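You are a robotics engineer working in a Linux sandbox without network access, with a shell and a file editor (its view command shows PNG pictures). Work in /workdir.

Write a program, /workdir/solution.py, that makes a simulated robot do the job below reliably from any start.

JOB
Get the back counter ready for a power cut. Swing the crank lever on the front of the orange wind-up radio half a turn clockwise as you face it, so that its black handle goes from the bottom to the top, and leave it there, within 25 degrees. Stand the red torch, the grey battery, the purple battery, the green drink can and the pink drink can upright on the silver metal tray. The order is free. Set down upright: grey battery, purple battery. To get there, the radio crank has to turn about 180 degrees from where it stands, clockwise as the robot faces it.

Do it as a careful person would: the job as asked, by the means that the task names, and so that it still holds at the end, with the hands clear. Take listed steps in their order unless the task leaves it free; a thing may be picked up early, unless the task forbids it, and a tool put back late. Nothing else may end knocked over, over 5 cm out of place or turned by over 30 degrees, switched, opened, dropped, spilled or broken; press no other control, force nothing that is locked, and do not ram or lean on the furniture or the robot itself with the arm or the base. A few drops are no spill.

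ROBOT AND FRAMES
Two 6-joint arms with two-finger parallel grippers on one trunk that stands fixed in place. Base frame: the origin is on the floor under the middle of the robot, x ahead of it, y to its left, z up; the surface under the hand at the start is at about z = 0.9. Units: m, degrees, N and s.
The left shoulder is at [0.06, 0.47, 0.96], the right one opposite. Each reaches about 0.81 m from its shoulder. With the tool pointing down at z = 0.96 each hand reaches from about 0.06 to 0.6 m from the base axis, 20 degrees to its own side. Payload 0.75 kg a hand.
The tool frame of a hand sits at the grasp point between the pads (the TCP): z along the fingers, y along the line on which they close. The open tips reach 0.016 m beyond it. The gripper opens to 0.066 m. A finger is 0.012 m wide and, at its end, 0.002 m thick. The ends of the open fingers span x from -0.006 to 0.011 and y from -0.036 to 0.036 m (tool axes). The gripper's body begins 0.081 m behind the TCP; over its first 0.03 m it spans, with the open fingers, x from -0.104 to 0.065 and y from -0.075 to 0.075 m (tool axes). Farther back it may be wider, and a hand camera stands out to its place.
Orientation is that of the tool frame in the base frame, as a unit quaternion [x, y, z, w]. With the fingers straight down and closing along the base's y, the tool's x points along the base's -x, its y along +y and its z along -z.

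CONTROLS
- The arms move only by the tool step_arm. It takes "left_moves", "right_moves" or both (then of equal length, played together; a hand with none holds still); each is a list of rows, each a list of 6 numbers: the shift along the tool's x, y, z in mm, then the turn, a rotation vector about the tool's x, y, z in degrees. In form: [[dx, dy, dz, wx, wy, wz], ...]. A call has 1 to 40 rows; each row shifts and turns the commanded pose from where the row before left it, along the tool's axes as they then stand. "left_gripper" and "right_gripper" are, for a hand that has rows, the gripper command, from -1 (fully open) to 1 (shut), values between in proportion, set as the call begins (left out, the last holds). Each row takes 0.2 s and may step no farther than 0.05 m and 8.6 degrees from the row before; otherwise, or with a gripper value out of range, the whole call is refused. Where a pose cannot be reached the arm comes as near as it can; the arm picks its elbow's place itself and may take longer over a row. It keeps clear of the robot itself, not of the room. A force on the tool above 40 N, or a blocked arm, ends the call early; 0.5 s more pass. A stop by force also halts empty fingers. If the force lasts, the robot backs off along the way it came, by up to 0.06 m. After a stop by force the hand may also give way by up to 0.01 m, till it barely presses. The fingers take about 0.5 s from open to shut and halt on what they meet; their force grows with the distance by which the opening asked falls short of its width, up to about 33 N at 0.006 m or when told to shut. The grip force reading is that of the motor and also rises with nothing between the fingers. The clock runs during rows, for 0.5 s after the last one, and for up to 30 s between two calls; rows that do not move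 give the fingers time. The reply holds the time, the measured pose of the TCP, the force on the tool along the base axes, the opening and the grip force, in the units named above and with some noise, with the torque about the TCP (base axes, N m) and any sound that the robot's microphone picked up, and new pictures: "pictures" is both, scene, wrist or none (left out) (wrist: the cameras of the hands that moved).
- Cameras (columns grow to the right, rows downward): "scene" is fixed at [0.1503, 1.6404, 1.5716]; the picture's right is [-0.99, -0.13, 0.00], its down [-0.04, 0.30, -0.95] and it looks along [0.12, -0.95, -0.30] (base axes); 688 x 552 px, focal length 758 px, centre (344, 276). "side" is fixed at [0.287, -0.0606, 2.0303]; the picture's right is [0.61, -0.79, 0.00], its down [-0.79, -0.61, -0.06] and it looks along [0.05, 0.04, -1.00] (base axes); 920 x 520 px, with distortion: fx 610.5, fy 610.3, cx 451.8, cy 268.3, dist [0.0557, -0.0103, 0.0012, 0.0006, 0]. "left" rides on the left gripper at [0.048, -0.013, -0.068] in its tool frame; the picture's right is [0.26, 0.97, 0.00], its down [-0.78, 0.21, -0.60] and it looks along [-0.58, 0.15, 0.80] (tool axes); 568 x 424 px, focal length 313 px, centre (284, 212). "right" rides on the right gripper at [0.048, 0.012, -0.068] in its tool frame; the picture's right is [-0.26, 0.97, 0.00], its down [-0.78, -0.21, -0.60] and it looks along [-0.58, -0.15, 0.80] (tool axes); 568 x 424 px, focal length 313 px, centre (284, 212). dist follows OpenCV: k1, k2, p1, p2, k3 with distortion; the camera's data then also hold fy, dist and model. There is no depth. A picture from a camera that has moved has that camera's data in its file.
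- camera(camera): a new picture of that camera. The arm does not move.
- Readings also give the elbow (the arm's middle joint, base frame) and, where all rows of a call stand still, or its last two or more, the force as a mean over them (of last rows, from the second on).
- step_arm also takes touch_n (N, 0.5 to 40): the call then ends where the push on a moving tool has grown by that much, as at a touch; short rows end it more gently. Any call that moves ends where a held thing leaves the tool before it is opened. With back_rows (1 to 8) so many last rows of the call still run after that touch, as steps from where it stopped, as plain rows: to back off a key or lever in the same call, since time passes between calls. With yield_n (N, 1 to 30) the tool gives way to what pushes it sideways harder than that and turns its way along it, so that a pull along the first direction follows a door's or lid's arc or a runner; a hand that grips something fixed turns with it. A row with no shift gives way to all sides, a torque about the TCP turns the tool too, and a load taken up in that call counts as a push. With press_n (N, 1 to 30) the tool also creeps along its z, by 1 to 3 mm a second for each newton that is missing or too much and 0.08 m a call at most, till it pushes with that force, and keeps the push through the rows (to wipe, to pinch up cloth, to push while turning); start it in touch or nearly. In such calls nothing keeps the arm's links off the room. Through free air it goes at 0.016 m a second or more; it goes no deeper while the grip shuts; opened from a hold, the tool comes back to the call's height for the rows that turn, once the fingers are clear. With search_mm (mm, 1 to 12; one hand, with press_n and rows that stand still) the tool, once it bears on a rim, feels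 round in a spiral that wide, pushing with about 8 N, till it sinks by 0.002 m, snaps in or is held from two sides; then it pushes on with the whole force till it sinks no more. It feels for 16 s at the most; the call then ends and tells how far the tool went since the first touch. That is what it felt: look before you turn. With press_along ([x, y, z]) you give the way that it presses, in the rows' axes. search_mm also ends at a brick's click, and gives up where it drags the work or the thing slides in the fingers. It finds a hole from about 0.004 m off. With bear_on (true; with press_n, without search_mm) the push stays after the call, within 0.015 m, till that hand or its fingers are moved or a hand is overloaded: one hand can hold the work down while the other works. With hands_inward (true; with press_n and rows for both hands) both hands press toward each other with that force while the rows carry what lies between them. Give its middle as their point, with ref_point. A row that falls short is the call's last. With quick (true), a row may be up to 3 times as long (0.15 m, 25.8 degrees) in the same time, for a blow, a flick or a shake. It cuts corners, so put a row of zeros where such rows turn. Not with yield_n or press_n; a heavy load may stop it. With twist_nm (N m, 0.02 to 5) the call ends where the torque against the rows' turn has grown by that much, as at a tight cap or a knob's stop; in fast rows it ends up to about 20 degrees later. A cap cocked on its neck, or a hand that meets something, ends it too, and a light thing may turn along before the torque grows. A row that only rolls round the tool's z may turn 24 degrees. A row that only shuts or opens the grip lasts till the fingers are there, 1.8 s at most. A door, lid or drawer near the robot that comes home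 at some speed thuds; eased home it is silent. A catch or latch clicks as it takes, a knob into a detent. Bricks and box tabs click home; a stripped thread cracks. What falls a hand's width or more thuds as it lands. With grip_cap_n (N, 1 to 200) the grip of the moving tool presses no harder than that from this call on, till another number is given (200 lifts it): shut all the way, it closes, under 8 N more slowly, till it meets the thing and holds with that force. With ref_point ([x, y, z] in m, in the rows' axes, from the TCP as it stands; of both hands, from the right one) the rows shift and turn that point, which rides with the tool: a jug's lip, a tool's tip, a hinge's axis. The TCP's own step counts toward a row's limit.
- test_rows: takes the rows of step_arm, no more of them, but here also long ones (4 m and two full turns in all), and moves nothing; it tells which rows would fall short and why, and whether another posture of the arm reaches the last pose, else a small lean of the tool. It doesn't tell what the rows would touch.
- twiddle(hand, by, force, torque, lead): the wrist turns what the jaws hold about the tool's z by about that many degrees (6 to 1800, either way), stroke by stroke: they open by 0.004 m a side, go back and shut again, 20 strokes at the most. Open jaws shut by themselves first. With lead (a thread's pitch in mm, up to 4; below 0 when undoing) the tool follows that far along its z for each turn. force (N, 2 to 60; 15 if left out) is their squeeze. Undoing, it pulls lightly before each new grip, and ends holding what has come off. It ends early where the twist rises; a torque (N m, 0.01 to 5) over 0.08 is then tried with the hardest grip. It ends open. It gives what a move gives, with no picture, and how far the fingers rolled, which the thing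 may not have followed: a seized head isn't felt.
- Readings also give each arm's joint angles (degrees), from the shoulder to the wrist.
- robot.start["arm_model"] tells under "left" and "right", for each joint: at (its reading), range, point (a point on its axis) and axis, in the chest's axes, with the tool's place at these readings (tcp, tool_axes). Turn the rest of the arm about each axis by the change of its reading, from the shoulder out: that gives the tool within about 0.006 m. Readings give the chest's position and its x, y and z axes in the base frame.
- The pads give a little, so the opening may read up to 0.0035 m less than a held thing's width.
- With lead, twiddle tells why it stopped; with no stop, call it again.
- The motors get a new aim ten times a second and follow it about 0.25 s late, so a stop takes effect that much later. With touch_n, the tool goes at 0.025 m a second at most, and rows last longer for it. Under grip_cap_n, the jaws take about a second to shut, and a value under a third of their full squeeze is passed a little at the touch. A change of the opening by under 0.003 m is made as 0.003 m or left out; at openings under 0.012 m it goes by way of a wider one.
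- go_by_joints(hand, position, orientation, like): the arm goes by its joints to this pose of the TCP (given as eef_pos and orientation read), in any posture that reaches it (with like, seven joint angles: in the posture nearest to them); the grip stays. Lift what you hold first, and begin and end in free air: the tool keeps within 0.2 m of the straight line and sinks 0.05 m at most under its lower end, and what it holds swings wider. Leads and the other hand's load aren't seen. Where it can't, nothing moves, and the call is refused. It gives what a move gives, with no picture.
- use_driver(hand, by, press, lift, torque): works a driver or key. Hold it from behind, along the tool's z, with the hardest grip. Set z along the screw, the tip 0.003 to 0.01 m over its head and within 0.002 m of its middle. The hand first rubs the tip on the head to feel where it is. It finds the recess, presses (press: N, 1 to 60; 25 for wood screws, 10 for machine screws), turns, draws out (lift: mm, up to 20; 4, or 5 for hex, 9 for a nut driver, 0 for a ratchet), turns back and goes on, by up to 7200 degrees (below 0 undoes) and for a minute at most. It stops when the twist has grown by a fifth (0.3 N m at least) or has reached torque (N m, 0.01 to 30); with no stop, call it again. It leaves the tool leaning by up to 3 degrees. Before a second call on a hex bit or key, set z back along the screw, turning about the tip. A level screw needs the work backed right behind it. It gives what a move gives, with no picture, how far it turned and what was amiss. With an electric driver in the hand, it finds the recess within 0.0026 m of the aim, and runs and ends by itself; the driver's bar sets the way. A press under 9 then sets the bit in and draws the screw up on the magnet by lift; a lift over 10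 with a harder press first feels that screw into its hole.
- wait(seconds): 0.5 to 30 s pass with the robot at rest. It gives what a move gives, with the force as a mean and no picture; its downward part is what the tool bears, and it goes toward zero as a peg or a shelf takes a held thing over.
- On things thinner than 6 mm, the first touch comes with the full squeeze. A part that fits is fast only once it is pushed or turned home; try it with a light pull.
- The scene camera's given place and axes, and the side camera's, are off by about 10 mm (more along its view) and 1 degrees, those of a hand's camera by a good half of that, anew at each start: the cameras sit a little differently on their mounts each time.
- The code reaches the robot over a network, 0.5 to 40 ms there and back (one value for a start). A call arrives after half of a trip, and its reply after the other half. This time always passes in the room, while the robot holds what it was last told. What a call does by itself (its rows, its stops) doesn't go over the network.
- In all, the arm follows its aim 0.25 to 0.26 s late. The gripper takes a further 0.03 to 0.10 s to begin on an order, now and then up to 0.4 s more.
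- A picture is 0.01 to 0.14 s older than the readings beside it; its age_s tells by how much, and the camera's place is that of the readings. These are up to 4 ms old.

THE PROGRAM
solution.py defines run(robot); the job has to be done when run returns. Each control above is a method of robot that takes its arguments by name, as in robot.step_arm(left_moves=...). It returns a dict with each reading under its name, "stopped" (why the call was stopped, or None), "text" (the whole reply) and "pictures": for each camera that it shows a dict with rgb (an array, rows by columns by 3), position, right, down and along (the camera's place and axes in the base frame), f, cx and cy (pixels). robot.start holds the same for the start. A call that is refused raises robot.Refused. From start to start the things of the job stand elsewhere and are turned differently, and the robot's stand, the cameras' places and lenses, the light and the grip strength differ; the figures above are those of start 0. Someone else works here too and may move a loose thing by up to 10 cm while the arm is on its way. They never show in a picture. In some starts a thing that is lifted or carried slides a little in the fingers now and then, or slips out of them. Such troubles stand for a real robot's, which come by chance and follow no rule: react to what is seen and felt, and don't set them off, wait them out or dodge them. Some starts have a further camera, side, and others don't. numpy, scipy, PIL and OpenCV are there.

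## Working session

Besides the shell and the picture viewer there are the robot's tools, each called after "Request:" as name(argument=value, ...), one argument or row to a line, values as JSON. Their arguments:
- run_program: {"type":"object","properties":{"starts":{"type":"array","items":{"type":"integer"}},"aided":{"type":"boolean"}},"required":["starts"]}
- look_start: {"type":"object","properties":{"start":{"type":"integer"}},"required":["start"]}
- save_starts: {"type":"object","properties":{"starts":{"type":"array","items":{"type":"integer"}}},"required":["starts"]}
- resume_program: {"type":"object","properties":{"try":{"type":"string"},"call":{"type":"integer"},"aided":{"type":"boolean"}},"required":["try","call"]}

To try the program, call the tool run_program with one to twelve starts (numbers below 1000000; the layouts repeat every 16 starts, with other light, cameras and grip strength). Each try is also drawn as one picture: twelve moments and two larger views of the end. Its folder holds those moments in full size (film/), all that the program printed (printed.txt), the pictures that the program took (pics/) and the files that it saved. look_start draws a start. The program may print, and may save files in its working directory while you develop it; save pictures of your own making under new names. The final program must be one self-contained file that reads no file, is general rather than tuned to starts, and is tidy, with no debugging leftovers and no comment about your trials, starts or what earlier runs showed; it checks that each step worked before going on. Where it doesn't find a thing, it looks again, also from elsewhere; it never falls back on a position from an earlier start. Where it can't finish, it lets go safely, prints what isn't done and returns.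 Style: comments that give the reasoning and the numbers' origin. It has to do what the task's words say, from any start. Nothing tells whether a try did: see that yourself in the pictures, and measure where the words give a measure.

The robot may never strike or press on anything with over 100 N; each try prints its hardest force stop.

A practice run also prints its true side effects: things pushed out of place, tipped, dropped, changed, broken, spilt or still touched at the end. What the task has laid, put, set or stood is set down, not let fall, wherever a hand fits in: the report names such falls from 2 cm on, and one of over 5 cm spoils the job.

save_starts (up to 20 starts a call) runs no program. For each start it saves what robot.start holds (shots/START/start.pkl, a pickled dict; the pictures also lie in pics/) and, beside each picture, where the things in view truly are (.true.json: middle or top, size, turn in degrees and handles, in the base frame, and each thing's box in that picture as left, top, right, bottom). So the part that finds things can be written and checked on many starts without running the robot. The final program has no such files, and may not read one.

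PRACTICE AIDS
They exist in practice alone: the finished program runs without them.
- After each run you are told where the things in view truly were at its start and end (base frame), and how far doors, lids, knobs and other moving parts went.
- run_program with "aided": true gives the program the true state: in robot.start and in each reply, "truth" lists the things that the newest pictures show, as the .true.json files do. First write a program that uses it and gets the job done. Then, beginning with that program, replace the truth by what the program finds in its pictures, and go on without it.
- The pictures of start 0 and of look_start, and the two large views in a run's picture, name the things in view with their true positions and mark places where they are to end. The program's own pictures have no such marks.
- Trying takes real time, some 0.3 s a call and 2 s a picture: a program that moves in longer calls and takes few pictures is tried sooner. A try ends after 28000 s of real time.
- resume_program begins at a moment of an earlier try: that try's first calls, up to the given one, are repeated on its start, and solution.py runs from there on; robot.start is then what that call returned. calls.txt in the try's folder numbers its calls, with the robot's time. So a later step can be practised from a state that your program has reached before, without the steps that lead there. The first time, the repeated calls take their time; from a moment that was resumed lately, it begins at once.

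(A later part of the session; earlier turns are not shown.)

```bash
        self.room, self.axis = solid.radius + 0.012, UP

    def choices(self, others):
        """(cost, step, what is there afterwards) for the best few spots."""
        take, put = self.take.cost(others)[:, 0], self.put.cost(others)
        total = take.min(1)[:, None] + put.min(2)
        total += sum(risk(level_gap(other, *self.spots.T[:2]) - self.room) for other in others)
        for spot in np.argsort(total.min(0))[:20]:
            k = total[:, spot].argmin()
            step = Step(self.thing.name, self.hand, self.take.poses[k, 0, take[k].argmin()],
                        self.put.poses[k, spot, put[k, spot].argmin()])
            yield total[k, spot], step, Thing(self.thing.name, self.spots[spot], 0.01, self.axis).prism()


class Fetch(Carry):
    """A thing that lies far out, with its top away from the robot, can't be taken from that end.
    It is first brought, as it lies, close to a shoulder, where the hand can point backward too."""

    def __init__(self, scene, thing, hand):
        self.thing, self.hand = thing, hand
        grip, fixed = grip_for(thing), scene.fixtures()
        takes = lying_grasps(hand, thing, np.array([75, 100, 115, 125, 135, 142])[:, None, None]).reshape(-1, 1, 1, 6)
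        takes = takes[np.argsort(-arm_shape(hand, takes)[2].ravel())[:30]]
        self.take = Ways(hand, stages(takes, thing.top(), True), grip.opening, fixed, tried(takes, scene.failed[thing.name]))
        polar = np.mgrid[0.3:0.43:0.04, -10:61:7].reshape(2, -1).T * [1, INWARD[hand]]
        self.spots = from_polar(hand, np.c_[polar, np.full(len(polar), TOP), np.zeros((len(polar), 3))])[:, :3]
        puts = make_poses(at_height(self.spots, takes[0, 0, 0, 2])[:, None], polar[:, 1:] + SWINGS[1::2], takes[..., 4], takes[..., 5])
        self.room, self.axis = thing.solid.height / 2 + 0.03, thing.axis
        tray = prism(scene.tray, TRAY_FLOOR + 0.015, yaw=scene.tray[2])
        tight = risk(self.spots[:, 0] - scene.edge() - 0.09) + risk(level_gap(tray, *self.spots.T[:2]) - self.room + 0.02)
        self.put = Ways(hand, stages(puts, thing.top(), True), grip.opening, fixed,
                        (tight + 0.3 * np.linalg.norm(thing.place - self.spots, axis=1))[:, None])


E
sed -n '/^def crank_poses/,$p' src_v3/70_plan.py >> src/70_plan.py
PYTHONPATH=tools python - <<'E'
from ed import *
sub('src/70_plan.py','''lever + (np.degrees(np.arctan2(y, x)) - lever + 180) % 360 - 180''','''lever + wrapped(np.degrees(np.arctan2(y, x)) - lever)''')
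sub('src/70_plan.py','''self.hand, self.angles = hand, np.linspace(start, end, 5)''','''self.hand, self.angles, self.failed = hand, np.linspace(start, end, 5), scene.failed[CRANK]''')
sub('src/70_plan.py','''        stages = [*poses, *backed(poses[[0, -1]], 0.05), crank_lookout(poses[0])]
        return Ways(self.hand, stages, 0.028, self.fixed, awkward)''','''        return Ways(self.hand, [*poses, *backed(poses[[0, -1]], 0.05), crank_lookout(poses[0])], 0.032, self.fixed,
                    awkward + tried(poses[0], self.failed))''')
between('src/70_plan.py','def plan(','    beam = [(0.0','''def options_for(scene, name):
    """The hands' ways to do a step, without those that are far worse than the best."""
    for kind in [Swing] if name == CRANK else [Carry, Fetch] if lies(scene.things[name].axis) else [Carry]:
        both = [Swing(scene, hand) if kind is Swing else kind(scene, scene.things[name], hand) for hand in HANDS]
        alone = [next(option.choices([]))[0] for option in both]
        if min(alone) < 2.5:
            break
    return [option for option, cost in zip(both, alone) if cost < min(alone) + 0.5]


def plan(scene, todo, firsts):
    """The cheapest order of the open steps that begins with one of `firsts`, with a hand, a grasp and
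    a spot for each: a beam search that keeps the best few beginnings for each set of finished steps."""
    options = {name: options_for(scene, name) for name in todo}
''')
sub('src/70_plan.py','''[first] if first and not done else [name for name in todo if name not in done]''','''[name for name in todo if name not in done] if done else firsts''')
between('src/50_reach.py','class Sweep:','class Sweep:x' if 0 else '    """The room that','''def level_gap(obstacle, x, y):
    """Level distance from places to a prism's outline."""
    middle_x, middle_y, yaw, half_x, half_y, radius = np.float32(obstacle[:6])
    u, v = x - middle_x, y - middle_y
    if half_x or half_y:
        u, v = (np.maximum(abs(u * np.cos(yaw) + v * np.sin(yaw)) - half_x, 0),
                np.maximum(abs(v * np.cos(yaw) - u * np.sin(yaw)) - half_y, 0))
    return np.sqrt(u * u + v * v) - radius


class Sweep:
''')
between('src/50_reach.py','        x, y, yaw, half_x, half_y, radius, bottom, top = np.float32(obstacle)','        outside = ','''        bottom, top = np.float32(obstacle[6:])
        level, over = level_gap(obstacle, self.x, self.y), np.maximum(self.z - top, bottom - self.z)
''')
E
cat > src/90_job.py <<'E'

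# ---------------------------------------------------------------- the job

GRIP_FORCE = 20         # holds a full can well and doesn't dent it
KNOB_FORCE = 9          # the pads have to twist on the crank's handle; a hard grip triples the effort
SURVEY_HEIGHT = 1.27    # as high as the wrist can still look down from
SAFE_HEIGHT = 1.09      # the fingertips clear the torch, which is the tallest thing
ATTEMPTS = 6            # setbacks after which a step is given up


def perch(hand, bearing):
    """High and drawn in, out of the other arm's way, with the camera toward a bearing."""
    return from_polar(hand, [0.2, bearing, SURVEY_HEIGHT, 0, 12, 0])


def viewpoint(hand, point, back, height, lean):
    """So far short of a point, or as near to that as the arm gets without stretching."""
    span, wrist = point - SHOULDER[hand], -WRIST_TO_TCP * tool_axes(np.array([0, 0, 0, 0, lean, 0]))[:, 2]
    farthest = np.sqrt(0.575 ** 2 - (height + wrist[2] - SHOULDER[hand][2]) ** 2) - wrist[0]
    return from_polar(hand, [np.clip(np.hypot(*span[:2]) - back, 0.19, farthest), heading(span), height, 0, lean, 0])


class Load:
    """A thing in the fingers, in the tool's frame."""

    def __init__(self, arm, thing, grasp, middle, axis):
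        self.thing, self.grip, self.grasp = thing, grip_for(thing), grasp
        self.middle, self.axis = (middle - grasp[:3]) @ arm.axes, axis @ arm.axes
        self.floor = arm.tcp[2] - self.depth(arm.axes)      # the counter's height as this hand reads it

    def depth(self, axes):
        """How far under the TCP its lowest point is."""
        solid = self.thing.solid
        return middle_of(solid, self.middle, axes @ self.axis)[2] - TOP - axes[2] @ self.middle

    def balls(self):
        solid = self.thing.solid
        along = np.linspace(-0.5, 0.5, 5)[:, None] * (solid.height - solid.radius)
        return np.c_[self.middle + along * self.axis, np.full(5, solid.radius)]

    def held(self, arm):
        return arm.width > 0.6 * self.grip.width

    def where(self, arm):
        """The thing as it is if it is let go now."""
        axis = arm.axes @ self.axis
        return Thing(self.thing.name, at_height(arm.tcp + arm.axes @ self.middle, TOP), 0.008, axis if lies(axis) else UP)


class Job:
    def __init__(self, robot):
        self.arms = {hand: Arm(robot, hand) for hand in HANDS}
        self.scene, self.setbacks = Scene(), Counter()
        self.push = 2.0     # what the crank takes, as far as is known

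    # ---- getting about and looking

    def travel(self, arm, goal):
        obstacles = [*self.scene.fixtures(), *self.scene.prisms().values()]
        arm.follow(find_route(arm.hand, arm.pose, goal, hand_balls(arm.hand, arm.width), obstacles))

    def park(self, arm):
        goal = perch(arm.hand, heading(at_height(self.scene.tray, TOP) - SHOULDER[arm.hand]))
        if np.linalg.norm(goal[:3] - arm.pose[:3]) > 0.03:
            self.travel(arm, goal)

    def other(self, hand):
        return self.arms[HANDS[hand == HANDS[0]]]

    def choose(self, hand):
        """The arm that is to work, with the other one out of its way."""
        self.park(self.other(hand))
        return self.arms[hand]

    def look_from(self, hand, pose):
        arm = self.choose(hand)
        self.travel(arm, pose)
        return arm.look()

    def withdraw(self, arm):
        """After a setback: open, draw back a little and go straight up, above all that stands."""
        for attempt in range(3):
            try:
                if arm.tcp[2] < SAFE_HEIGHT - 0.01:
                    arm.weight = 0.0
                    arm.fingers(OPEN)
                    if arm.tcp[0] > self.scene.pivot[0] - 0.11 or attempt:
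                        arm.follow(shifted(backed(arm.pose, 0.04), 0.015 * UP), 0.05)
                    arm.rise(SAFE_HEIGHT)
                return
            except Setback as why:
                print("While drawing back:", why)

    def sweep_views(self, arm, bearings):
        """Pictures from high up, where nothing can be hit, the first from where the hand is."""
        shots = [(arm.picture, (arm.tcp, arm.axes))]
        if arm.pose[4] == 0:
            arm.follow(arm.pose + [0, 0, 0.05, 0, 10, 0], rest=0)
        for bearing in bearings:
            ends = to_polar(arm.hand, np.array([arm.pose, perch(arm.hand, INWARD[arm.hand] * bearing)]))
            arm.follow(from_polar(arm.hand, np.linspace(*ends, 9)), pictures="wrist")
            shots.append((arm.picture, (arm.tcp, arm.axes)))
        quality, mount = fit_mount(arm.hand, [picture for picture, _ in shots], shots[-1][1])
        if quality > 0.3:
            arm.bias.mount = mount
        return [View(picture, pose, OPEN, arm.bias) for picture, pose in shots]

    def survey(self):
        """Find the radio, the tray and the things; from other bearings if the first don't show them."""
        scene, views = self.scene, []
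        for bearings in ((50, 25, 0), (60, 37, 12)):
            left, right = (self.sweep_views(arm, bearings) for arm in self.arms.values())
            views += left + right
            radios = [RadioSighting(view) for view in left[:2] + right[:2]]
            radio = max(radios, key=lambda sighting: sighting.score)
            if radio.score < 0.42:
                continue
            scene.pivot, scene.pivot_error, scene.angle = radio.place, radio.error, radio.angle
            for sighting in radios:
                if sighting.score > 0.5 and level_distance(sighting.place, radio.place) < 0.06:
                    sighting.view.bias.learn(sighting.view, sighting.tilt)
            scene.see_things([view.align() for view in views])
            score, tray = fit_box([view.align() for view in views], "tray")
            if score > 0.5:
                scene.tray = tray
                for name in ("basket", "cash box"):
                    score, pose = fit_box(views, name)
                    if score > 0.2:
                        scene.boxes[name] = pose
                return self.view_tray()
        raise Setback("the radio or the tray isn't in sight")

    def view_tray(self):
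        """Both hands look at the tray from close above; their errors partly cancel."""
        scene = self.scene
        views = [self.look_from(hand, viewpoint(hand, at_height(scene.tray, TOP), 0.12, 1.18, 8)) for hand in HANDS]
        seen = scene.see_things(views)
        scene.tray = np.mean([fit_box([view.align()], "tray", scene.tray)[1] for view in views], 0)
        return seen

    def viewpoints(self, name):
        """Where to look for a thing: round its last place first, then over the whole counter."""
        if name in self.scene.things:
            place = self.scene.things[name].place
            for hand in sorted(HANDS, key=lambda hand: level_distance(place, SHOULDER[hand])):
                yield hand, viewpoint(hand, place, 0.12, 1.13, 20)
                yield hand, viewpoint(hand, place, 0.05, 1.18, 0)
        for hand in HANDS:
            for radius, bearing in ((0.22, 55), (0.4, 45), (0.4, 20), (0.22, 20), (0.22, -20), (0.4, -10)):
                yield hand, from_polar(hand, [radius, INWARD[hand] * bearing, 1.18, 0, 10, 0])

    def look_for(self, name):
        for hand, pose in self.viewpoints(name):
            if name in self.scene.see_things([self.look_from(hand, pose)]):
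                return
        self.setbacks[name] += ATTEMPTS // 2 - 1        # a second search is all that is worth it
        raise Setback(f"the {name} is nowhere in sight")

    def preview(self, name, hand):
        """A look from a safe height at what a step is about, and at what stands round it."""
        scene = self.scene
        point, back, lean = (scene.pivot, 0.22, 30) if name == CRANK else (scene.things[name].place, 0.12, 20)
        view = self.look_from(hand, viewpoint(hand, point, back, 1.12, lean))
        seen = scene.see_things([view])
        if not (scene.see_radio(view) if name == CRANK else name in seen):
            raise Setback(f"the {name} doesn't show where it was")

    # ---- the crank

    def swing_crank(self, step):
        """Stroke by stroke, with a close look before and after each."""
        scene, arm = self.scene, self.choose(step.hand)
        arm.fingers(KNOB_OPENING)
        for _ in range(9):
            stroke, believed = next(strokes(scene, arm.hand)), scene.angle
            hold = stroke.pose(stroke.handles[0, 0], believed)
            scene.failed[CRANK].append(hold)        # till it has worked
            sighting = scene.see_radio(self.look_from(arm.hand, crank_lookout(hold)))
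            if not sighting:
                raise Setback("the crank isn't in sight")
            if CRANK in self.open_steps() and abs(scene.angle - believed) < 15:
                self.take_handle(arm, stroke, sighting)
                try:
                    self.wind(arm, stroke)
                finally:
                    self.leave_handle(arm)
            elif CRANK not in self.open_steps():
                return
            scene.failed[CRANK].pop()
        raise Setback("the crank doesn't get to the top")

    def take_handle(self, arm, stroke, sighting):
        """Come in slowly along the fingers. The readings' error changes as the wrist rolls, so the
        handle is sighted once more with the wrist as it will hold it."""
        angle, handle = sighting.angle, sighting.handle
        arm.follow(shifted(backed(stroke.pose(handle, angle), 0.06), 0.008 * UP))
        again = RadioSighting(arm.look(), sighting.place)
        if again.score > 0.35 and np.linalg.norm(again.handle - handle) < 0.02:
            handle = again.handle
        hold = stroke.pose(handle, angle)
        near = backed(hold, 0.035)
        arm.follow(near, 0.06)
        arm.settle(near[:3], [0.003, 0.003, 0.003])
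        arm.shift(hold[:3] - arm.tcp, 0.03)
        arm.settle(hold[:3], [0.003, 0.0025, 0.0025])
        arm.fingers(0, 7, grip_cap_n=KNOB_FORCE)
        if not 0.016 < arm.width < 0.032:
            self.leave_handle(arm)
            raise Setback("the crank's handle isn't in the fingers")

    def leave_handle(self, arm):
        """Stop pushing, open and draw back."""
        arm.pose, arm.slack = np.r_[arm.tcp, arm.pose[3:]], DROOP
        arm.play([(arm.tcp, arm.axes)])
        arm.fingers(KNOB_OPENING)
        arm.follow([shifted(arm.pose, 0.004 * UP), shifted(backed(arm.pose, 0.06), 0.01 * UP)], 0.07)

E
sed -n '/    def wind(self/,/    # ---- the five things/p' src_v3/90_job.py >> src/90_job.py
cat >> src/90_job.py <<'E'

    def move_thing(self, step):
        """Take a thing to its spot. If it can't get there, it goes back to where it was."""
        scene, arm = self.scene, self.choose(step.hand)
        thing = scene.things[step.name]
        arm.fingers(grip_for(thing).opening)
        sighting = scene.see_things([self.look_from(arm.hand, lookout(step.take, thing.top(), lies(thing.axis)))]).get(step.name)
        if not sighting:
            scene.failed[step.name].append(step.take)
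            raise Setback(f"the {step.name} doesn't show where it was")
        if level_distance(sighting.place, thing.place) > 0.02 or sighting.axis @ thing.axis < 0.97:
            return      # the plan no longer fits
        load = self.pick(arm, scene.things[step.name], sighting, step.take)
        put = step.put
        if not lies(tool_axes(put) @ load.axis):
            put = arm.squared(put + [0, 0, 0, 0, np.degrees(np.arccos(-load.axis[2])) - put[4], 0], UP)
        try:
            for goal in (put, put, load.grasp):
                try:
                    self.carry(arm, load, goal)
                    break
                except Setback as why:
                    if not load.held(arm):
                        raise
                    print(f"While carrying the {step.name}:", why)
            self.set_down(arm, load)
        finally:
            scene.things[step.name] = load.where(arm)
        self.let_go(arm, load)

    def pick(self, arm, thing, sighting, take):
        """Come down round the thing from straight above and close on it."""
        solid, grip = thing.solid, grip_for(thing)
        self.scene.failed[thing.name].append(take)      # till it has worked
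        grasp = arm.squared(np.r_[hold_point(sighting.foot, sighting.axis, grip), take[3:]], thing.axis)
        over = above(grasp, thing.top() + sighting.rise)
        arm.follow(over, 0.08)
        arm.settle(over[:3], [0.003, 0.0012, 0.008])
        self.check = fit_thing(arm.look(), thing.name, sighting.place, thing.axis, 0.004)
        arm.shift(grasp[:3] - over[:3], 0.04)
        if arm.tcp[2] - grasp[2] > 0.012:
            raise Setback(f"a finger came down on the {thing.name}")
        arm.settle(grasp[:3], [0.004, 0.003, 0.003])
        arm.fingers(0, 7, grip_cap_n=GRIP_FORCE)
        if abs(arm.width - grip.width + 0.001) > 0.006:
            raise Setback(f"the {thing.name} isn't in the fingers")
        self.scene.failed[thing.name].pop()
        arm.weight = grip.weight
        return Load(arm, thing, grasp, grasp[:3] + thing.axis * (solid.height / 2 - grip.height), thing.axis)

    def carry(self, arm, load, put):
        """Slowly, and no higher than the tray's rim asks for, so that a slip does little harm."""
        scene = self.scene
        arm.rise(load.floor + load.depth(arm.axes) + CARRY_HEIGHT)
        goal = np.r_[put[:2], load.floor + load.depth(tool_axes(put)) + CARRY_HEIGHT, put[3:]]
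        obstacles = [*scene.fixtures(), *scene.prisms(load.thing.name).values()]
        balls = np.r_[hand_balls(arm.hand, arm.width), load.balls()]
        arm.follow(find_route(arm.hand, np.r_[arm.tcp, arm.pose[3:]], goal, balls, obstacles, scene.edge()), 0.06)
        arm.settle(goal[:3], [0.006, 0.006, 1.0])
        self.watch = self.other(arm.hand).look()

    def set_down(self, arm, load):
        """Lower it till the hand no longer follows: then it rests on what is under it."""
        floor = load.floor + load.depth(arm.axes)
        try:
            arm.shift(min(floor + 0.018 - arm.tcp[2], -0.005) * UP, 0.04, rest=1)
            heights = [arm.tcp[2] + 0.005, arm.tcp[2]]
            while (len(heights) < 3 or heights[-3] - heights[-1] > 0.003) and arm.tcp[2] > floor - 0.03:
                arm.shift(-0.004 * UP, 0.03, rest=1)
                heights.append(arm.tcp[2])
        except Setback:
            if arm.tcp[2] > floor + 0.012 or not load.held(arm):
                raise

    def let_go(self, arm, load):
        """Open, leave straight up and see that the thing stays as it was put."""
        thing, put = self.scene.things[load.thing.name], np.r_[arm.tcp, arm.pose[3:]]
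        top = thing.top() + arm.tcp[2] - load.depth(arm.axes) - TOP
        arm.weight = 0.0
        arm.fingers(load.grip.opening)
        arm.rise(above(put, top)[2])
        arm.follow(shifted(lookout(put, top, lies(thing.axis)), SAG * UP), 0.08)
        if thing.name not in self.scene.see_things([arm.look()]):
            raise Setback(f"the {thing.name} doesn't show where it was put")

    # ---- the whole

    def open_steps(self):
        return [CRANK] * int(abs(self.scene.angle - 180) > 12) + [name for name in LOOKS if not self.scene.on_tray(name)]

    def attempt(self, name, action, *arguments):
        """Do a part of a step. After a setback the hands get clear and its thing is looked for anew."""
        try:
            action(*arguments)
            return True
        except Setback as why:
            print(f"Setback ({name}):", why)
            self.setbacks[name] += 1
            if name in self.scene.things:
                self.scene.things[name].lost, self.scene.things[name].error = True, 0.03
            for arm in self.arms.values():
                self.withdraw(arm)
            return False

    def do_step(self, step, todo):
        self.preview(step.name, step.hand)
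        if step.name in self.open_steps():
            step = plan(self.scene, todo, [step.name])[1][0]
            (self.swing_crank if step.name == CRANK else self.move_thing)(step)

    def confirm(self):
        """Look at everything again, since a later step may have upset an earlier one."""
        scene, seen = self.scene, self.view_tray()
        for name in LOOKS:
            if scene.on_tray(name) and name not in seen:
                scene.things[name].lost = True
        hand = min(HANDS, key=lambda hand: level_distance(scene.pivot, SHOULDER[hand]))
        self.preview(CRANK, hand)

    def work(self):
        """Step by step till a last look finds nothing left that is worth trying."""
        scene, confirmed = self.scene, False
        for _ in range(40):
            todo = [name for name in self.open_steps() if self.setbacks[name] < ATTEMPTS]
            missing = [name for name in todo if name != CRANK and scene.missing(name)]
            if missing:
                self.attempt(missing[0], self.look_for, missing[0])
            elif todo:
                # A step that keeps failing waits for the others, which may make room for it.
                fewest = min(self.setbacks[name] // 2 for name in todo)
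                step = plan(scene, todo, [name for name in todo if self.setbacks[name] // 2 == fewest])[1][0]
                self.attempt(step.name, self.do_step, step, todo)
                confirmed = False
            elif confirmed or self.setbacks["last look"] > 1:
                break
            else:
                confirmed = self.attempt("last look", self.confirm)


def run(robot):
    job = Job(robot)
    if not any(job.attempt("first look", job.survey) for _ in range(2)):
        print("Nothing is done: the radio and the tray weren't found.")
        return
    job.work()
    for arm in job.arms.values():
        job.attempt("leaving", job.park, arm)
    left = job.open_steps()
    print("Not done: " + ", ".join(left) if left else "Done: the crank is at the top and all five things stand on the tray.")
E
PYTHONPATH=tools python - <<'E'
from ed import *
sub('src/20_view.py','''self.tool @ self.bias.mount)
''','''self.tool @ self.bias.mount)
        return self
''')
sub('src/30_solids.py','''        points, tangents, weights = solid.outline(view.eye, foot[None], axis[None])
''','''        self.rise = middle[2] - middle_of(solid, place, axis)[2]
        points, tangents, weights = solid.outline(view.eye, foot[None], axis[None])
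''')
sub('src/30_solids.py','''    error:       how far that may be off.
''','''    error:       how far that may be off.
    rise:        how much higher it appears than it would on the counter.
''')
E
cat > dev/hook.py <<'E'

# ================= DEBUG HOOK
import pickle, time, traceback, inspect
np.set_printoptions(precision=3, suppress=True, linewidth=220)
_LOG=[]; _F=open('trace.txt','w'); _T={}
def dbg(*a): print('[%d]'%len(_LOG),*a,file=_F,flush=True)
def mm(v): return '('+' '.join('%.1f'%(1000*x) for x in np.ravel(v))+')'
class _Rob:
    def __init__(s,r): s.r=r; s.start=r.start; s.Refused=r.Refused; s.keep('start',{},r.start)
    def keep(s,name,kw,rep):
        _LOG.append((name,kw,rep)); _T['last']=rep
        if rep.get('truth'): _T['truth']=rep['truth']
        if rep.get('stopped'): dbg('STOPPED',rep['stopped'][8:110])
        return rep
    def __getattr__(s,name): return lambda **kw: s.keep(name,kw,getattr(s.r,name)(**kw))
_TN={'red torch':'torch','grey battery':'torch battery','purple battery':'torch battery','green can':'drink can','pink can':'drink can'}
def _near(name,p):
    c=[t for t in _T.get('truth',[]) if t['name']==_TN.get(name,name)]
    return min(c,key=lambda t:level_distance(t['centre'],p)) if c else None
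def _wrap(cls,name,after=None,before=None):
    f=getattr(cls,name)
    def g(s,*a,**k):
        if before: before(s,*a,**k)
        r=f(s,*a,**k)
        if after: after(s,r,*a,**k)
        return r
    setattr(cls,name,g)
def _play(s,r,*a,**k):
    L=_T['last']
    who=[f.function for f in inspect.stack(0)[2:10] if f.function not in('g','follow','push','look_from','<listcomp>')][:2]
    dbg('  ',s.hand[0],'/'.join(who[::-1]),'t%.0f'%L['time'],'(%.0f %.0f %.1f)'%tuple(1000*s.tcp),'lag',mm(s.tcp-s.command[0]),'r%.1f'%np.degrees(np.linalg.norm(turn_vector(s.axes@s.command[1].T))),'F','%.0f,%.0f,%.0f'%tuple(L[s.hand+'_ft_force']),'w%.1f g%.0f'%(1000*s.width,L[s.hand+'_finger_force']),*(['ang %.0f'%_T['job'].scene.angle,'push %.0f'%_T['job'].push,s.pose[3:].round(),'q',np.round(L[s.hand+'_joint angles'])[[1,3]]] if 'wind' in who else []))
_wrap(Arm,'play',_play)
_wrap(Arm,'follow',lambda s,r,*a,**k:(_F.seek(_F.tell()-1),print(' off',mm(s.tcp-s.pose[:3]),file=_F)))
def _bias(b): return np.degrees(np.linalg.solve(b.weights,b.evidence)).round(1)
def _st(s,r,views):
    for n,g in r.items():
        t=_near(n,g.place)
        dbg('see',n,'%.2f seen %.2f rng %.2f'%(g.score,g.seen,g.range),'at',mm(s.things[n].place[:2]),*(['err',mm((g.place-t['centre'])[:2]),'tilt',t['tilt']] if t else []),*(['LIES %.0f %.0f'%(heading(g.axis),np.degrees(g.axis[2]))] if lies(g.axis) else ['axis',np.degrees(g.axis[:2]).round(1)]),'bias',_bias(g.view.bias))
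_wrap(Scene,'see_things',_st)
def _sr(r,_,view,*a):
    t=_near('radio crank',r.place)
    dbg('radio','%.2f %.0f'%(r.score,r.angle),mm(r.place),'handle',mm(r.handle),*([t['now'],mm(r.handle-t['handles'][0])] if t else []),'tilt',np.degrees(r.tilt).round(1),'bias',_bias(view.bias))
_wrap(RadioSighting,'__init__',_sr)
_fb=fit_box
def fit_box(views,name,near=None):
    q,T=r=_fb(views,name,near); t=name=='tray' and _near('baking tray',T)
    dbg('box',name,'%.2f'%q,T,*([mm(T[:2]-t['centre'][:2]),'%.1f'%((np.degrees(T[2])-t['yaw']+90)%180-90)] if t else [])); return r
_plan=plan
def plan(scene,todo,*a):
    c,st=r=_plan(scene,todo,*a); dbg('PLAN %.2f'%c,[x.name[:6]+x.hand[0] for x in st],st[0].take,st[0].put); return r
_run=run
def run(robot):
    _wrap(Job,'__init__',lambda s,r,*a:_T.__setitem__('job',s))
    try: _run(_Rob(robot))
    except Exception: dbg(traceback.format_exc()); raise
    finally:
        pickle.dump(_LOG,open('log.pkl','wb')); print('calls',len(_LOG),'time',_T['last']['time'],'cpu %.0f'%time.process_time())
def _pk(s,r,arm,thing,sighting,grasp):
    c=getattr(s,'check',None); h=r.grip.height; side=tool_axes(grasp)[:,1]
    if c:
        d=(c.foot+c.axis*h)-(sighting.foot+sighting.axis*h)
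        dbg('hover check %.2f seen %.2f'%(c.score,c.seen),'side',mm(d@side),'ahead',mm(d@np.cross(side,UP)),'up',mm(d[2]),'roll %.1f'%r.grasp[5],'floor',mm(r.floor))
_wrap(Job,'pick',_pk)
_wrap(Job,'set_down',lambda s,r,arm,load:dbg('contact',mm(arm.tcp[2]-load.floor-load.depth(arm.axes))),lambda s,arm,load:dbg('carried at',mm(arm.tcp[2]-load.floor-load.depth(arm.axes))))
def _sb(s,*a): Exception.__init__(s,*a); dbg('SETBACK',*a)
Setback.__init__=_sb
E
tools/build.sh; python -m pyflakes solution.py 2>/dev/null | head; cat dev/p2.py | head -20
```

```text
1762 solution.py
from lib import *
import time
L=pickle.load(open('/workdir/dev/layouts.pkl','rb'))
def mkscene(l):
    sc=Scene(); sc.tray=l['tray']; sc.pivot=l['pivot']+[.005,0,0]
    sc.boxes={'basket':np.r_[sc.pivot[:2]+[-.1,-.64],0],'cash box':np.r_[sc.pivot[:2]+[-.01,.78],0]}
    sc.things={n:Thing(n,p,.015) for n,p in l['things'].items()}; return sc
if __name__=='__main__':
  for s in [int(x) for x in sys.argv[1:]] or sorted(L):
    l=L[s]; sc=mkscene(l); t0=time.time(); oth=list(sc.prisms().values())
    sw=[list(strokes(sc,h)) for h in HANDS]; cs=[sum(st.ways(st.row[None]).cost(oth)[0] for st in x) for x in sw]; w=sw[int(np.argmin(cs))]; hand=w[0].hand
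    print(s,sc.pivot[:2],hand,np.round(cs,2),'%.1fs'%(time.time()-t0))
    for st in w:
        P=st.poses(st.row[None],st.handles,st.angles[:,None])[:,0]; S=Sweep(hand,P,hand_balls(hand,KNOB_OPENING)); el,wr,sp=arm_shape(hand,P); ln=np.linalg.norm(wr-SHOULDER[hand],axis=-1)
        F=sc.fixtures(False); r=st.row
        print('    c %.2f az %3d>%3d lean %d>%d skew %4d>%4d len %.3f>%.3f sh %2d lift %3d spare %2d slant %.2f gap rim %3d fix %3d things %3d'%(st.ways(r[None]).cost(oth)[0],r[0],r[3],r[1],r[4],r[2],r[5],ln[0],ln[-1],1000*abs(np.diff(el[:,2])).sum(),1000*(wr[-1,2]-wr[0,2]),1000*sp.min(),abs(tool_axes(P)[:,0,1]).max(),1000*min(S.gap(x).min() for x in F[-4:]),1000*min(S.gap(x).min() for x in F[:-4]),1000*min(S.gap(x).min() for x in oth)))
```

```bash
cd /workdir && ls -la . src dev tools exp && wc -l src/*.py dev/hook.py && cat tools/build.sh tools/exp.sh
```

```text
.:
total 152
drwxr-xr-x 15 agent agent  4096 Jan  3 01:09 .
drwxr-xr-x 22 root  root   4096 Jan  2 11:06 ..
drwxr-xr-x  2 agent agent  4096 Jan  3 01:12 __pycache__
drwxr-xr-x  2 agent agent  4096 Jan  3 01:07 dev
drwxr-xr-x  2 agent agent  4096 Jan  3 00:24 exp
drwxr-xr-x  2 agent agent  4096 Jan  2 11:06 pics
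drwxr-xr-x 53 agent agent  4096 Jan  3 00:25 runs
drwxr-xr-x 38 agent agent  4096 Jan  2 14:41 shots
-rw-r--r--  1 agent agent 94082 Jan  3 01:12 solution.py
drwxr-xr-x  2 agent agent  4096 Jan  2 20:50 src
drwxr-xr-x  2 agent agent  4096 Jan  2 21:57 src_v1
drwxr-xr-x  2 agent agent  4096 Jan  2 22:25 src_v2
drwxr-xr-x  2 agent agent  4096 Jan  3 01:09 src_v3
drwxr-xr-x  3 agent agent  4096 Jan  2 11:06 start0
drwxr-xr-x  2 agent agent  4096 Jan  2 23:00 tools
drwxr-xr-x  2 agent agent  4096 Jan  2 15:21 view

dev:
total 65440
drwxr-xr-x  2 agent agent     4096 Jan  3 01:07 .
drwxr-xr-x 15 agent agent     4096 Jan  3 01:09 ..
-rw-r--r--  1 agent agent     5902 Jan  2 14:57 base.py
-rw-r--r--  1 agent agent   316140 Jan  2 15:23 colours.pkl
-rw-r--r--  1 agent agent      399 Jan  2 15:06 data.py
-rw-r--r--  1 agent agent  1327904 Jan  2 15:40 det0.pkl
-rw-r--r--  1 agent agent  1327797 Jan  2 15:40 det1.pkl
-rw-r--r--  1 agent agent     1217 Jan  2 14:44 e1.py
-rw-r--r--  1 agent agent     1005 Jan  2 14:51 e2.py
-rw-r--r--  1 agent agent     2444 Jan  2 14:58 e3.py
-rw-r--r--  1 agent agent      397 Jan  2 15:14 e4.py
-rw-r--r--  1 agent agent     1503 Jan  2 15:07 f1.py
-rw-r--r--  1 agent agent     3270 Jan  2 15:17 f2.py
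-rw-r--r--  1 agent agent 61654609 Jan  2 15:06 fing.pkl
-rw-r--r--  1 agent agent   281009 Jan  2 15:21 fits.pkl
-rw-r--r--  1 agent agent     1916 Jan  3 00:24 g1.py
-rw-r--r--  1 agent agent     2127 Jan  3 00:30 g2.py
-rw-r--r--  1 agent agent     2987 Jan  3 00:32 g3.py
-rw-r--r--  1 agent agent     1191 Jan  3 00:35 g4.py
-rw-r--r--  1 agent agent     1331 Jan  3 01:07 g5.py
-rw-r--r--  1 agent agent     4162 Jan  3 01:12 hook.py
-rw-r--r--  1 agent agent  1566818 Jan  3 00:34 jl.pkl
-rw-r--r--  1 agent agent     2448 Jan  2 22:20 js.py
-rw-r--r--  1 agent agent      342 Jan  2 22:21 js2.py
-rw-r--r--  1 agent agent      695 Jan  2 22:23 js3.py
-rw-r--r--  1 agent agent      880 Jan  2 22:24 js4.py
-rw-r--r--  1 agent agent      483 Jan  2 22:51 js5.py
-rw-r--r--  1 agent agent      795 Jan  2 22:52 js6.py
-rw-r--r--  1 agent agent     1812 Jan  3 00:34 js7.py
-rw-r--r--  1 agent agent      854 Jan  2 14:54 k1.py
-rw-r--r--  1 agent agent     1329 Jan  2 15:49 k2.py
-rw-r--r--  1 agent agent     1230 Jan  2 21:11 k3.py
-rw-r--r--  1 agent agent     6661 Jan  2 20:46 layouts.pkl
-rw-r--r--  1 agent agent     1026 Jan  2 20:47 lib.py
-rw-r--r--  1 agent agent     2821 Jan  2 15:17 mounts.pkl
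-rw-r--r--  1 agent agent     2053 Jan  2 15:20 mounts3.pkl
-rw-r--r--  1 agent agent      888 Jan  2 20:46 p0.py
-rw-r--r--  1 agent agent     1970 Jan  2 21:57 p1.py
-rw-r--r--  1 agent agent     1410 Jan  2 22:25 p2.py
-rw-r--r--  1 agent agent      846 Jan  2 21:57 p3.py
-rw-r--r--  1 agent agent      913 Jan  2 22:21 p4.py
-rw-r--r--  1 agent agent    10276 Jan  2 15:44 radio.pkl
-rw-r--r--  1 agent agent   135207 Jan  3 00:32 sightA.pkl
-rw-r--r--  1 agent agent   103580 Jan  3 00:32 sightB.pkl
-rw-r--r--  1 agent agent      589 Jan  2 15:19 t1.py
-rw-r--r--  1 agent agent     2531 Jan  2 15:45 t10.py
-rw-r--r--  1 agent agent     1098 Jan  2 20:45 t11.py
-rw-r--r--  1 agent agent     1310 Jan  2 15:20 t2.py
-rw-r--r--  1 agent agent     1103 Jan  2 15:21 t3.py
-rw-r--r--  1 agent agent     2470 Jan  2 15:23 t4.py
-rw-r--r--  1 agent agent     2714 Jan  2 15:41 t5.py
-rw-r--r--  1 agent agent      934 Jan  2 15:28 t6.py
-rw-r--r--  1 agent agent     2329 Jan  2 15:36 t7.py
-rw-r--r--  1 agent agent      710 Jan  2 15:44 t8.py
-rw-r--r--  1 agent agent      893 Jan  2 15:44 t9.py
-rw-r--r--  1 agent agent      661 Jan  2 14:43 t_ik.py
-rw-r--r--  1 agent agent      399 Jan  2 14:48 v1.py
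-rw-r--r--  1 agent agent     1084 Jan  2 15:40 v10.py
-rw-r--r--  1 agent agent      996 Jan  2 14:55 v2.py
-rw-r--r--  1 agent agent     1396 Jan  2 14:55 v3.py
-rw-r--r--  1 agent agent      916 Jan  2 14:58 v4.py
-rw-r--r--  1 agent agent      931 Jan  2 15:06 v5.py
-rw-r--r--  1 agent agent      379 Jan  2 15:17 v6.py
-rw-r--r--  1 agent agent      760 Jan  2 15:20 v7.py
-rw-r--r--  1 agent agent      666 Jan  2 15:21 v8.py
-rw-r--r--  1 agent agent     1278 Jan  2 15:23 v9.py
-rw-r--r--  1 agent agent     6777 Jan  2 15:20 vis0.py
-rw-r--r--  1 agent agent     1634 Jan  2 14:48 viz.py
-rw-r--r--  1 agent agent     1298 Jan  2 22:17 w1.py

exp:
total 28
drwxr-xr-x  2 agent agent 4096 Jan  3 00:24 .
drwxr-xr-x 15 agent agent 4096 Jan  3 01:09 ..
-rw-r--r--  1 agent agent  989 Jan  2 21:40 c1.py
-rw-r--r--  1 agent agent 1303 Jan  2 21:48 c2.py
-rw-r--r--  1 agent agent 1468 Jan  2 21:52 c3.py
-rw-r--r--  1 agent agent  411 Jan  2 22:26 crank.py
-rw-r--r--  1 agent agent  884 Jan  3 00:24 tilt.py

src:
total 112
drwxr-xr-x  2 agent agent  4096 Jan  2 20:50 .
drwxr-xr-x 15 agent agent  4096 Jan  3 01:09 ..
-rw-r--r--  1 agent agent  3884 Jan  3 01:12 10_geom.py
-rw-r--r--  1 agent agent  9255 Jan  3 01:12 20_view.py
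-rw-r--r--  1 agent agent 12399 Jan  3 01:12 30_solids.py
-rw-r--r--  1 agent agent  8740 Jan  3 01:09 40_fixtures.py
-rw-r--r--  1 agent agent  7420 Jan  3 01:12 50_reach.py
-rw-r--r--  1 agent agent  7233 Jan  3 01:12 60_scene.py
-rw-r--r--  1 agent agent 13804 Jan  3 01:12 70_plan.py
-rw-r--r--  1 agent agent  7904 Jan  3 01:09 80_arm.py
-rw-r--r--  1 agent agent 19281 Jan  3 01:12 90_job.py

tools:
total 40
drwxr-xr-x  2 agent agent 4096 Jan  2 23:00 .
drwxr-xr-x 15 agent agent 4096 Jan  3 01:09 ..
-rwxr-xr-x  1 agent agent  190 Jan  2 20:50 build.sh
-rwxr-xr-x  1 agent agent  198 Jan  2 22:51 cr.sh
-rw-r--r--  1 agent agent  670 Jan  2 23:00 cr2.py
-rw-r--r--  1 agent agent  317 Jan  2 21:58 ed.py
-rwxr-xr-x  1 agent agent  199 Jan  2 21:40 exp.sh
-rw-r--r--  1 agent agent  852 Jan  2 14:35 mont.py
-rw-r--r--  1 agent agent  442 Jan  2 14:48 show.py
-rw-r--r--  1 agent agent  894 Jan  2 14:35 truth.py
  105 src/10_geom.py
  168 src/20_view.py
  229 src/30_solids.py
  150 src/40_fixtures.py
  134 src/50_reach.py
  135 src/60_scene.py
  243 src/70_plan.py
  143 src/80_arm.py
  389 src/90_job.py
   66 dev/hook.py
 1762 total
#!/bin/bash
cd /workdir
if [ "$1" = final ]; then cat src/[0-9]*.py > solution.py; else cat src/[0-9]*.py dev/hook.py > solution.py; fi
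python -m py_compile solution.py && wc -l solution.py
#!/bin/bash
# exp.sh FILE : sources + hook + an experiment that defines _run(robot)
cd /workdir; cat src/[0-9]*.py dev/hook.py exp/$1.py > solution.py; python -m py_compile solution.py && echo built
```

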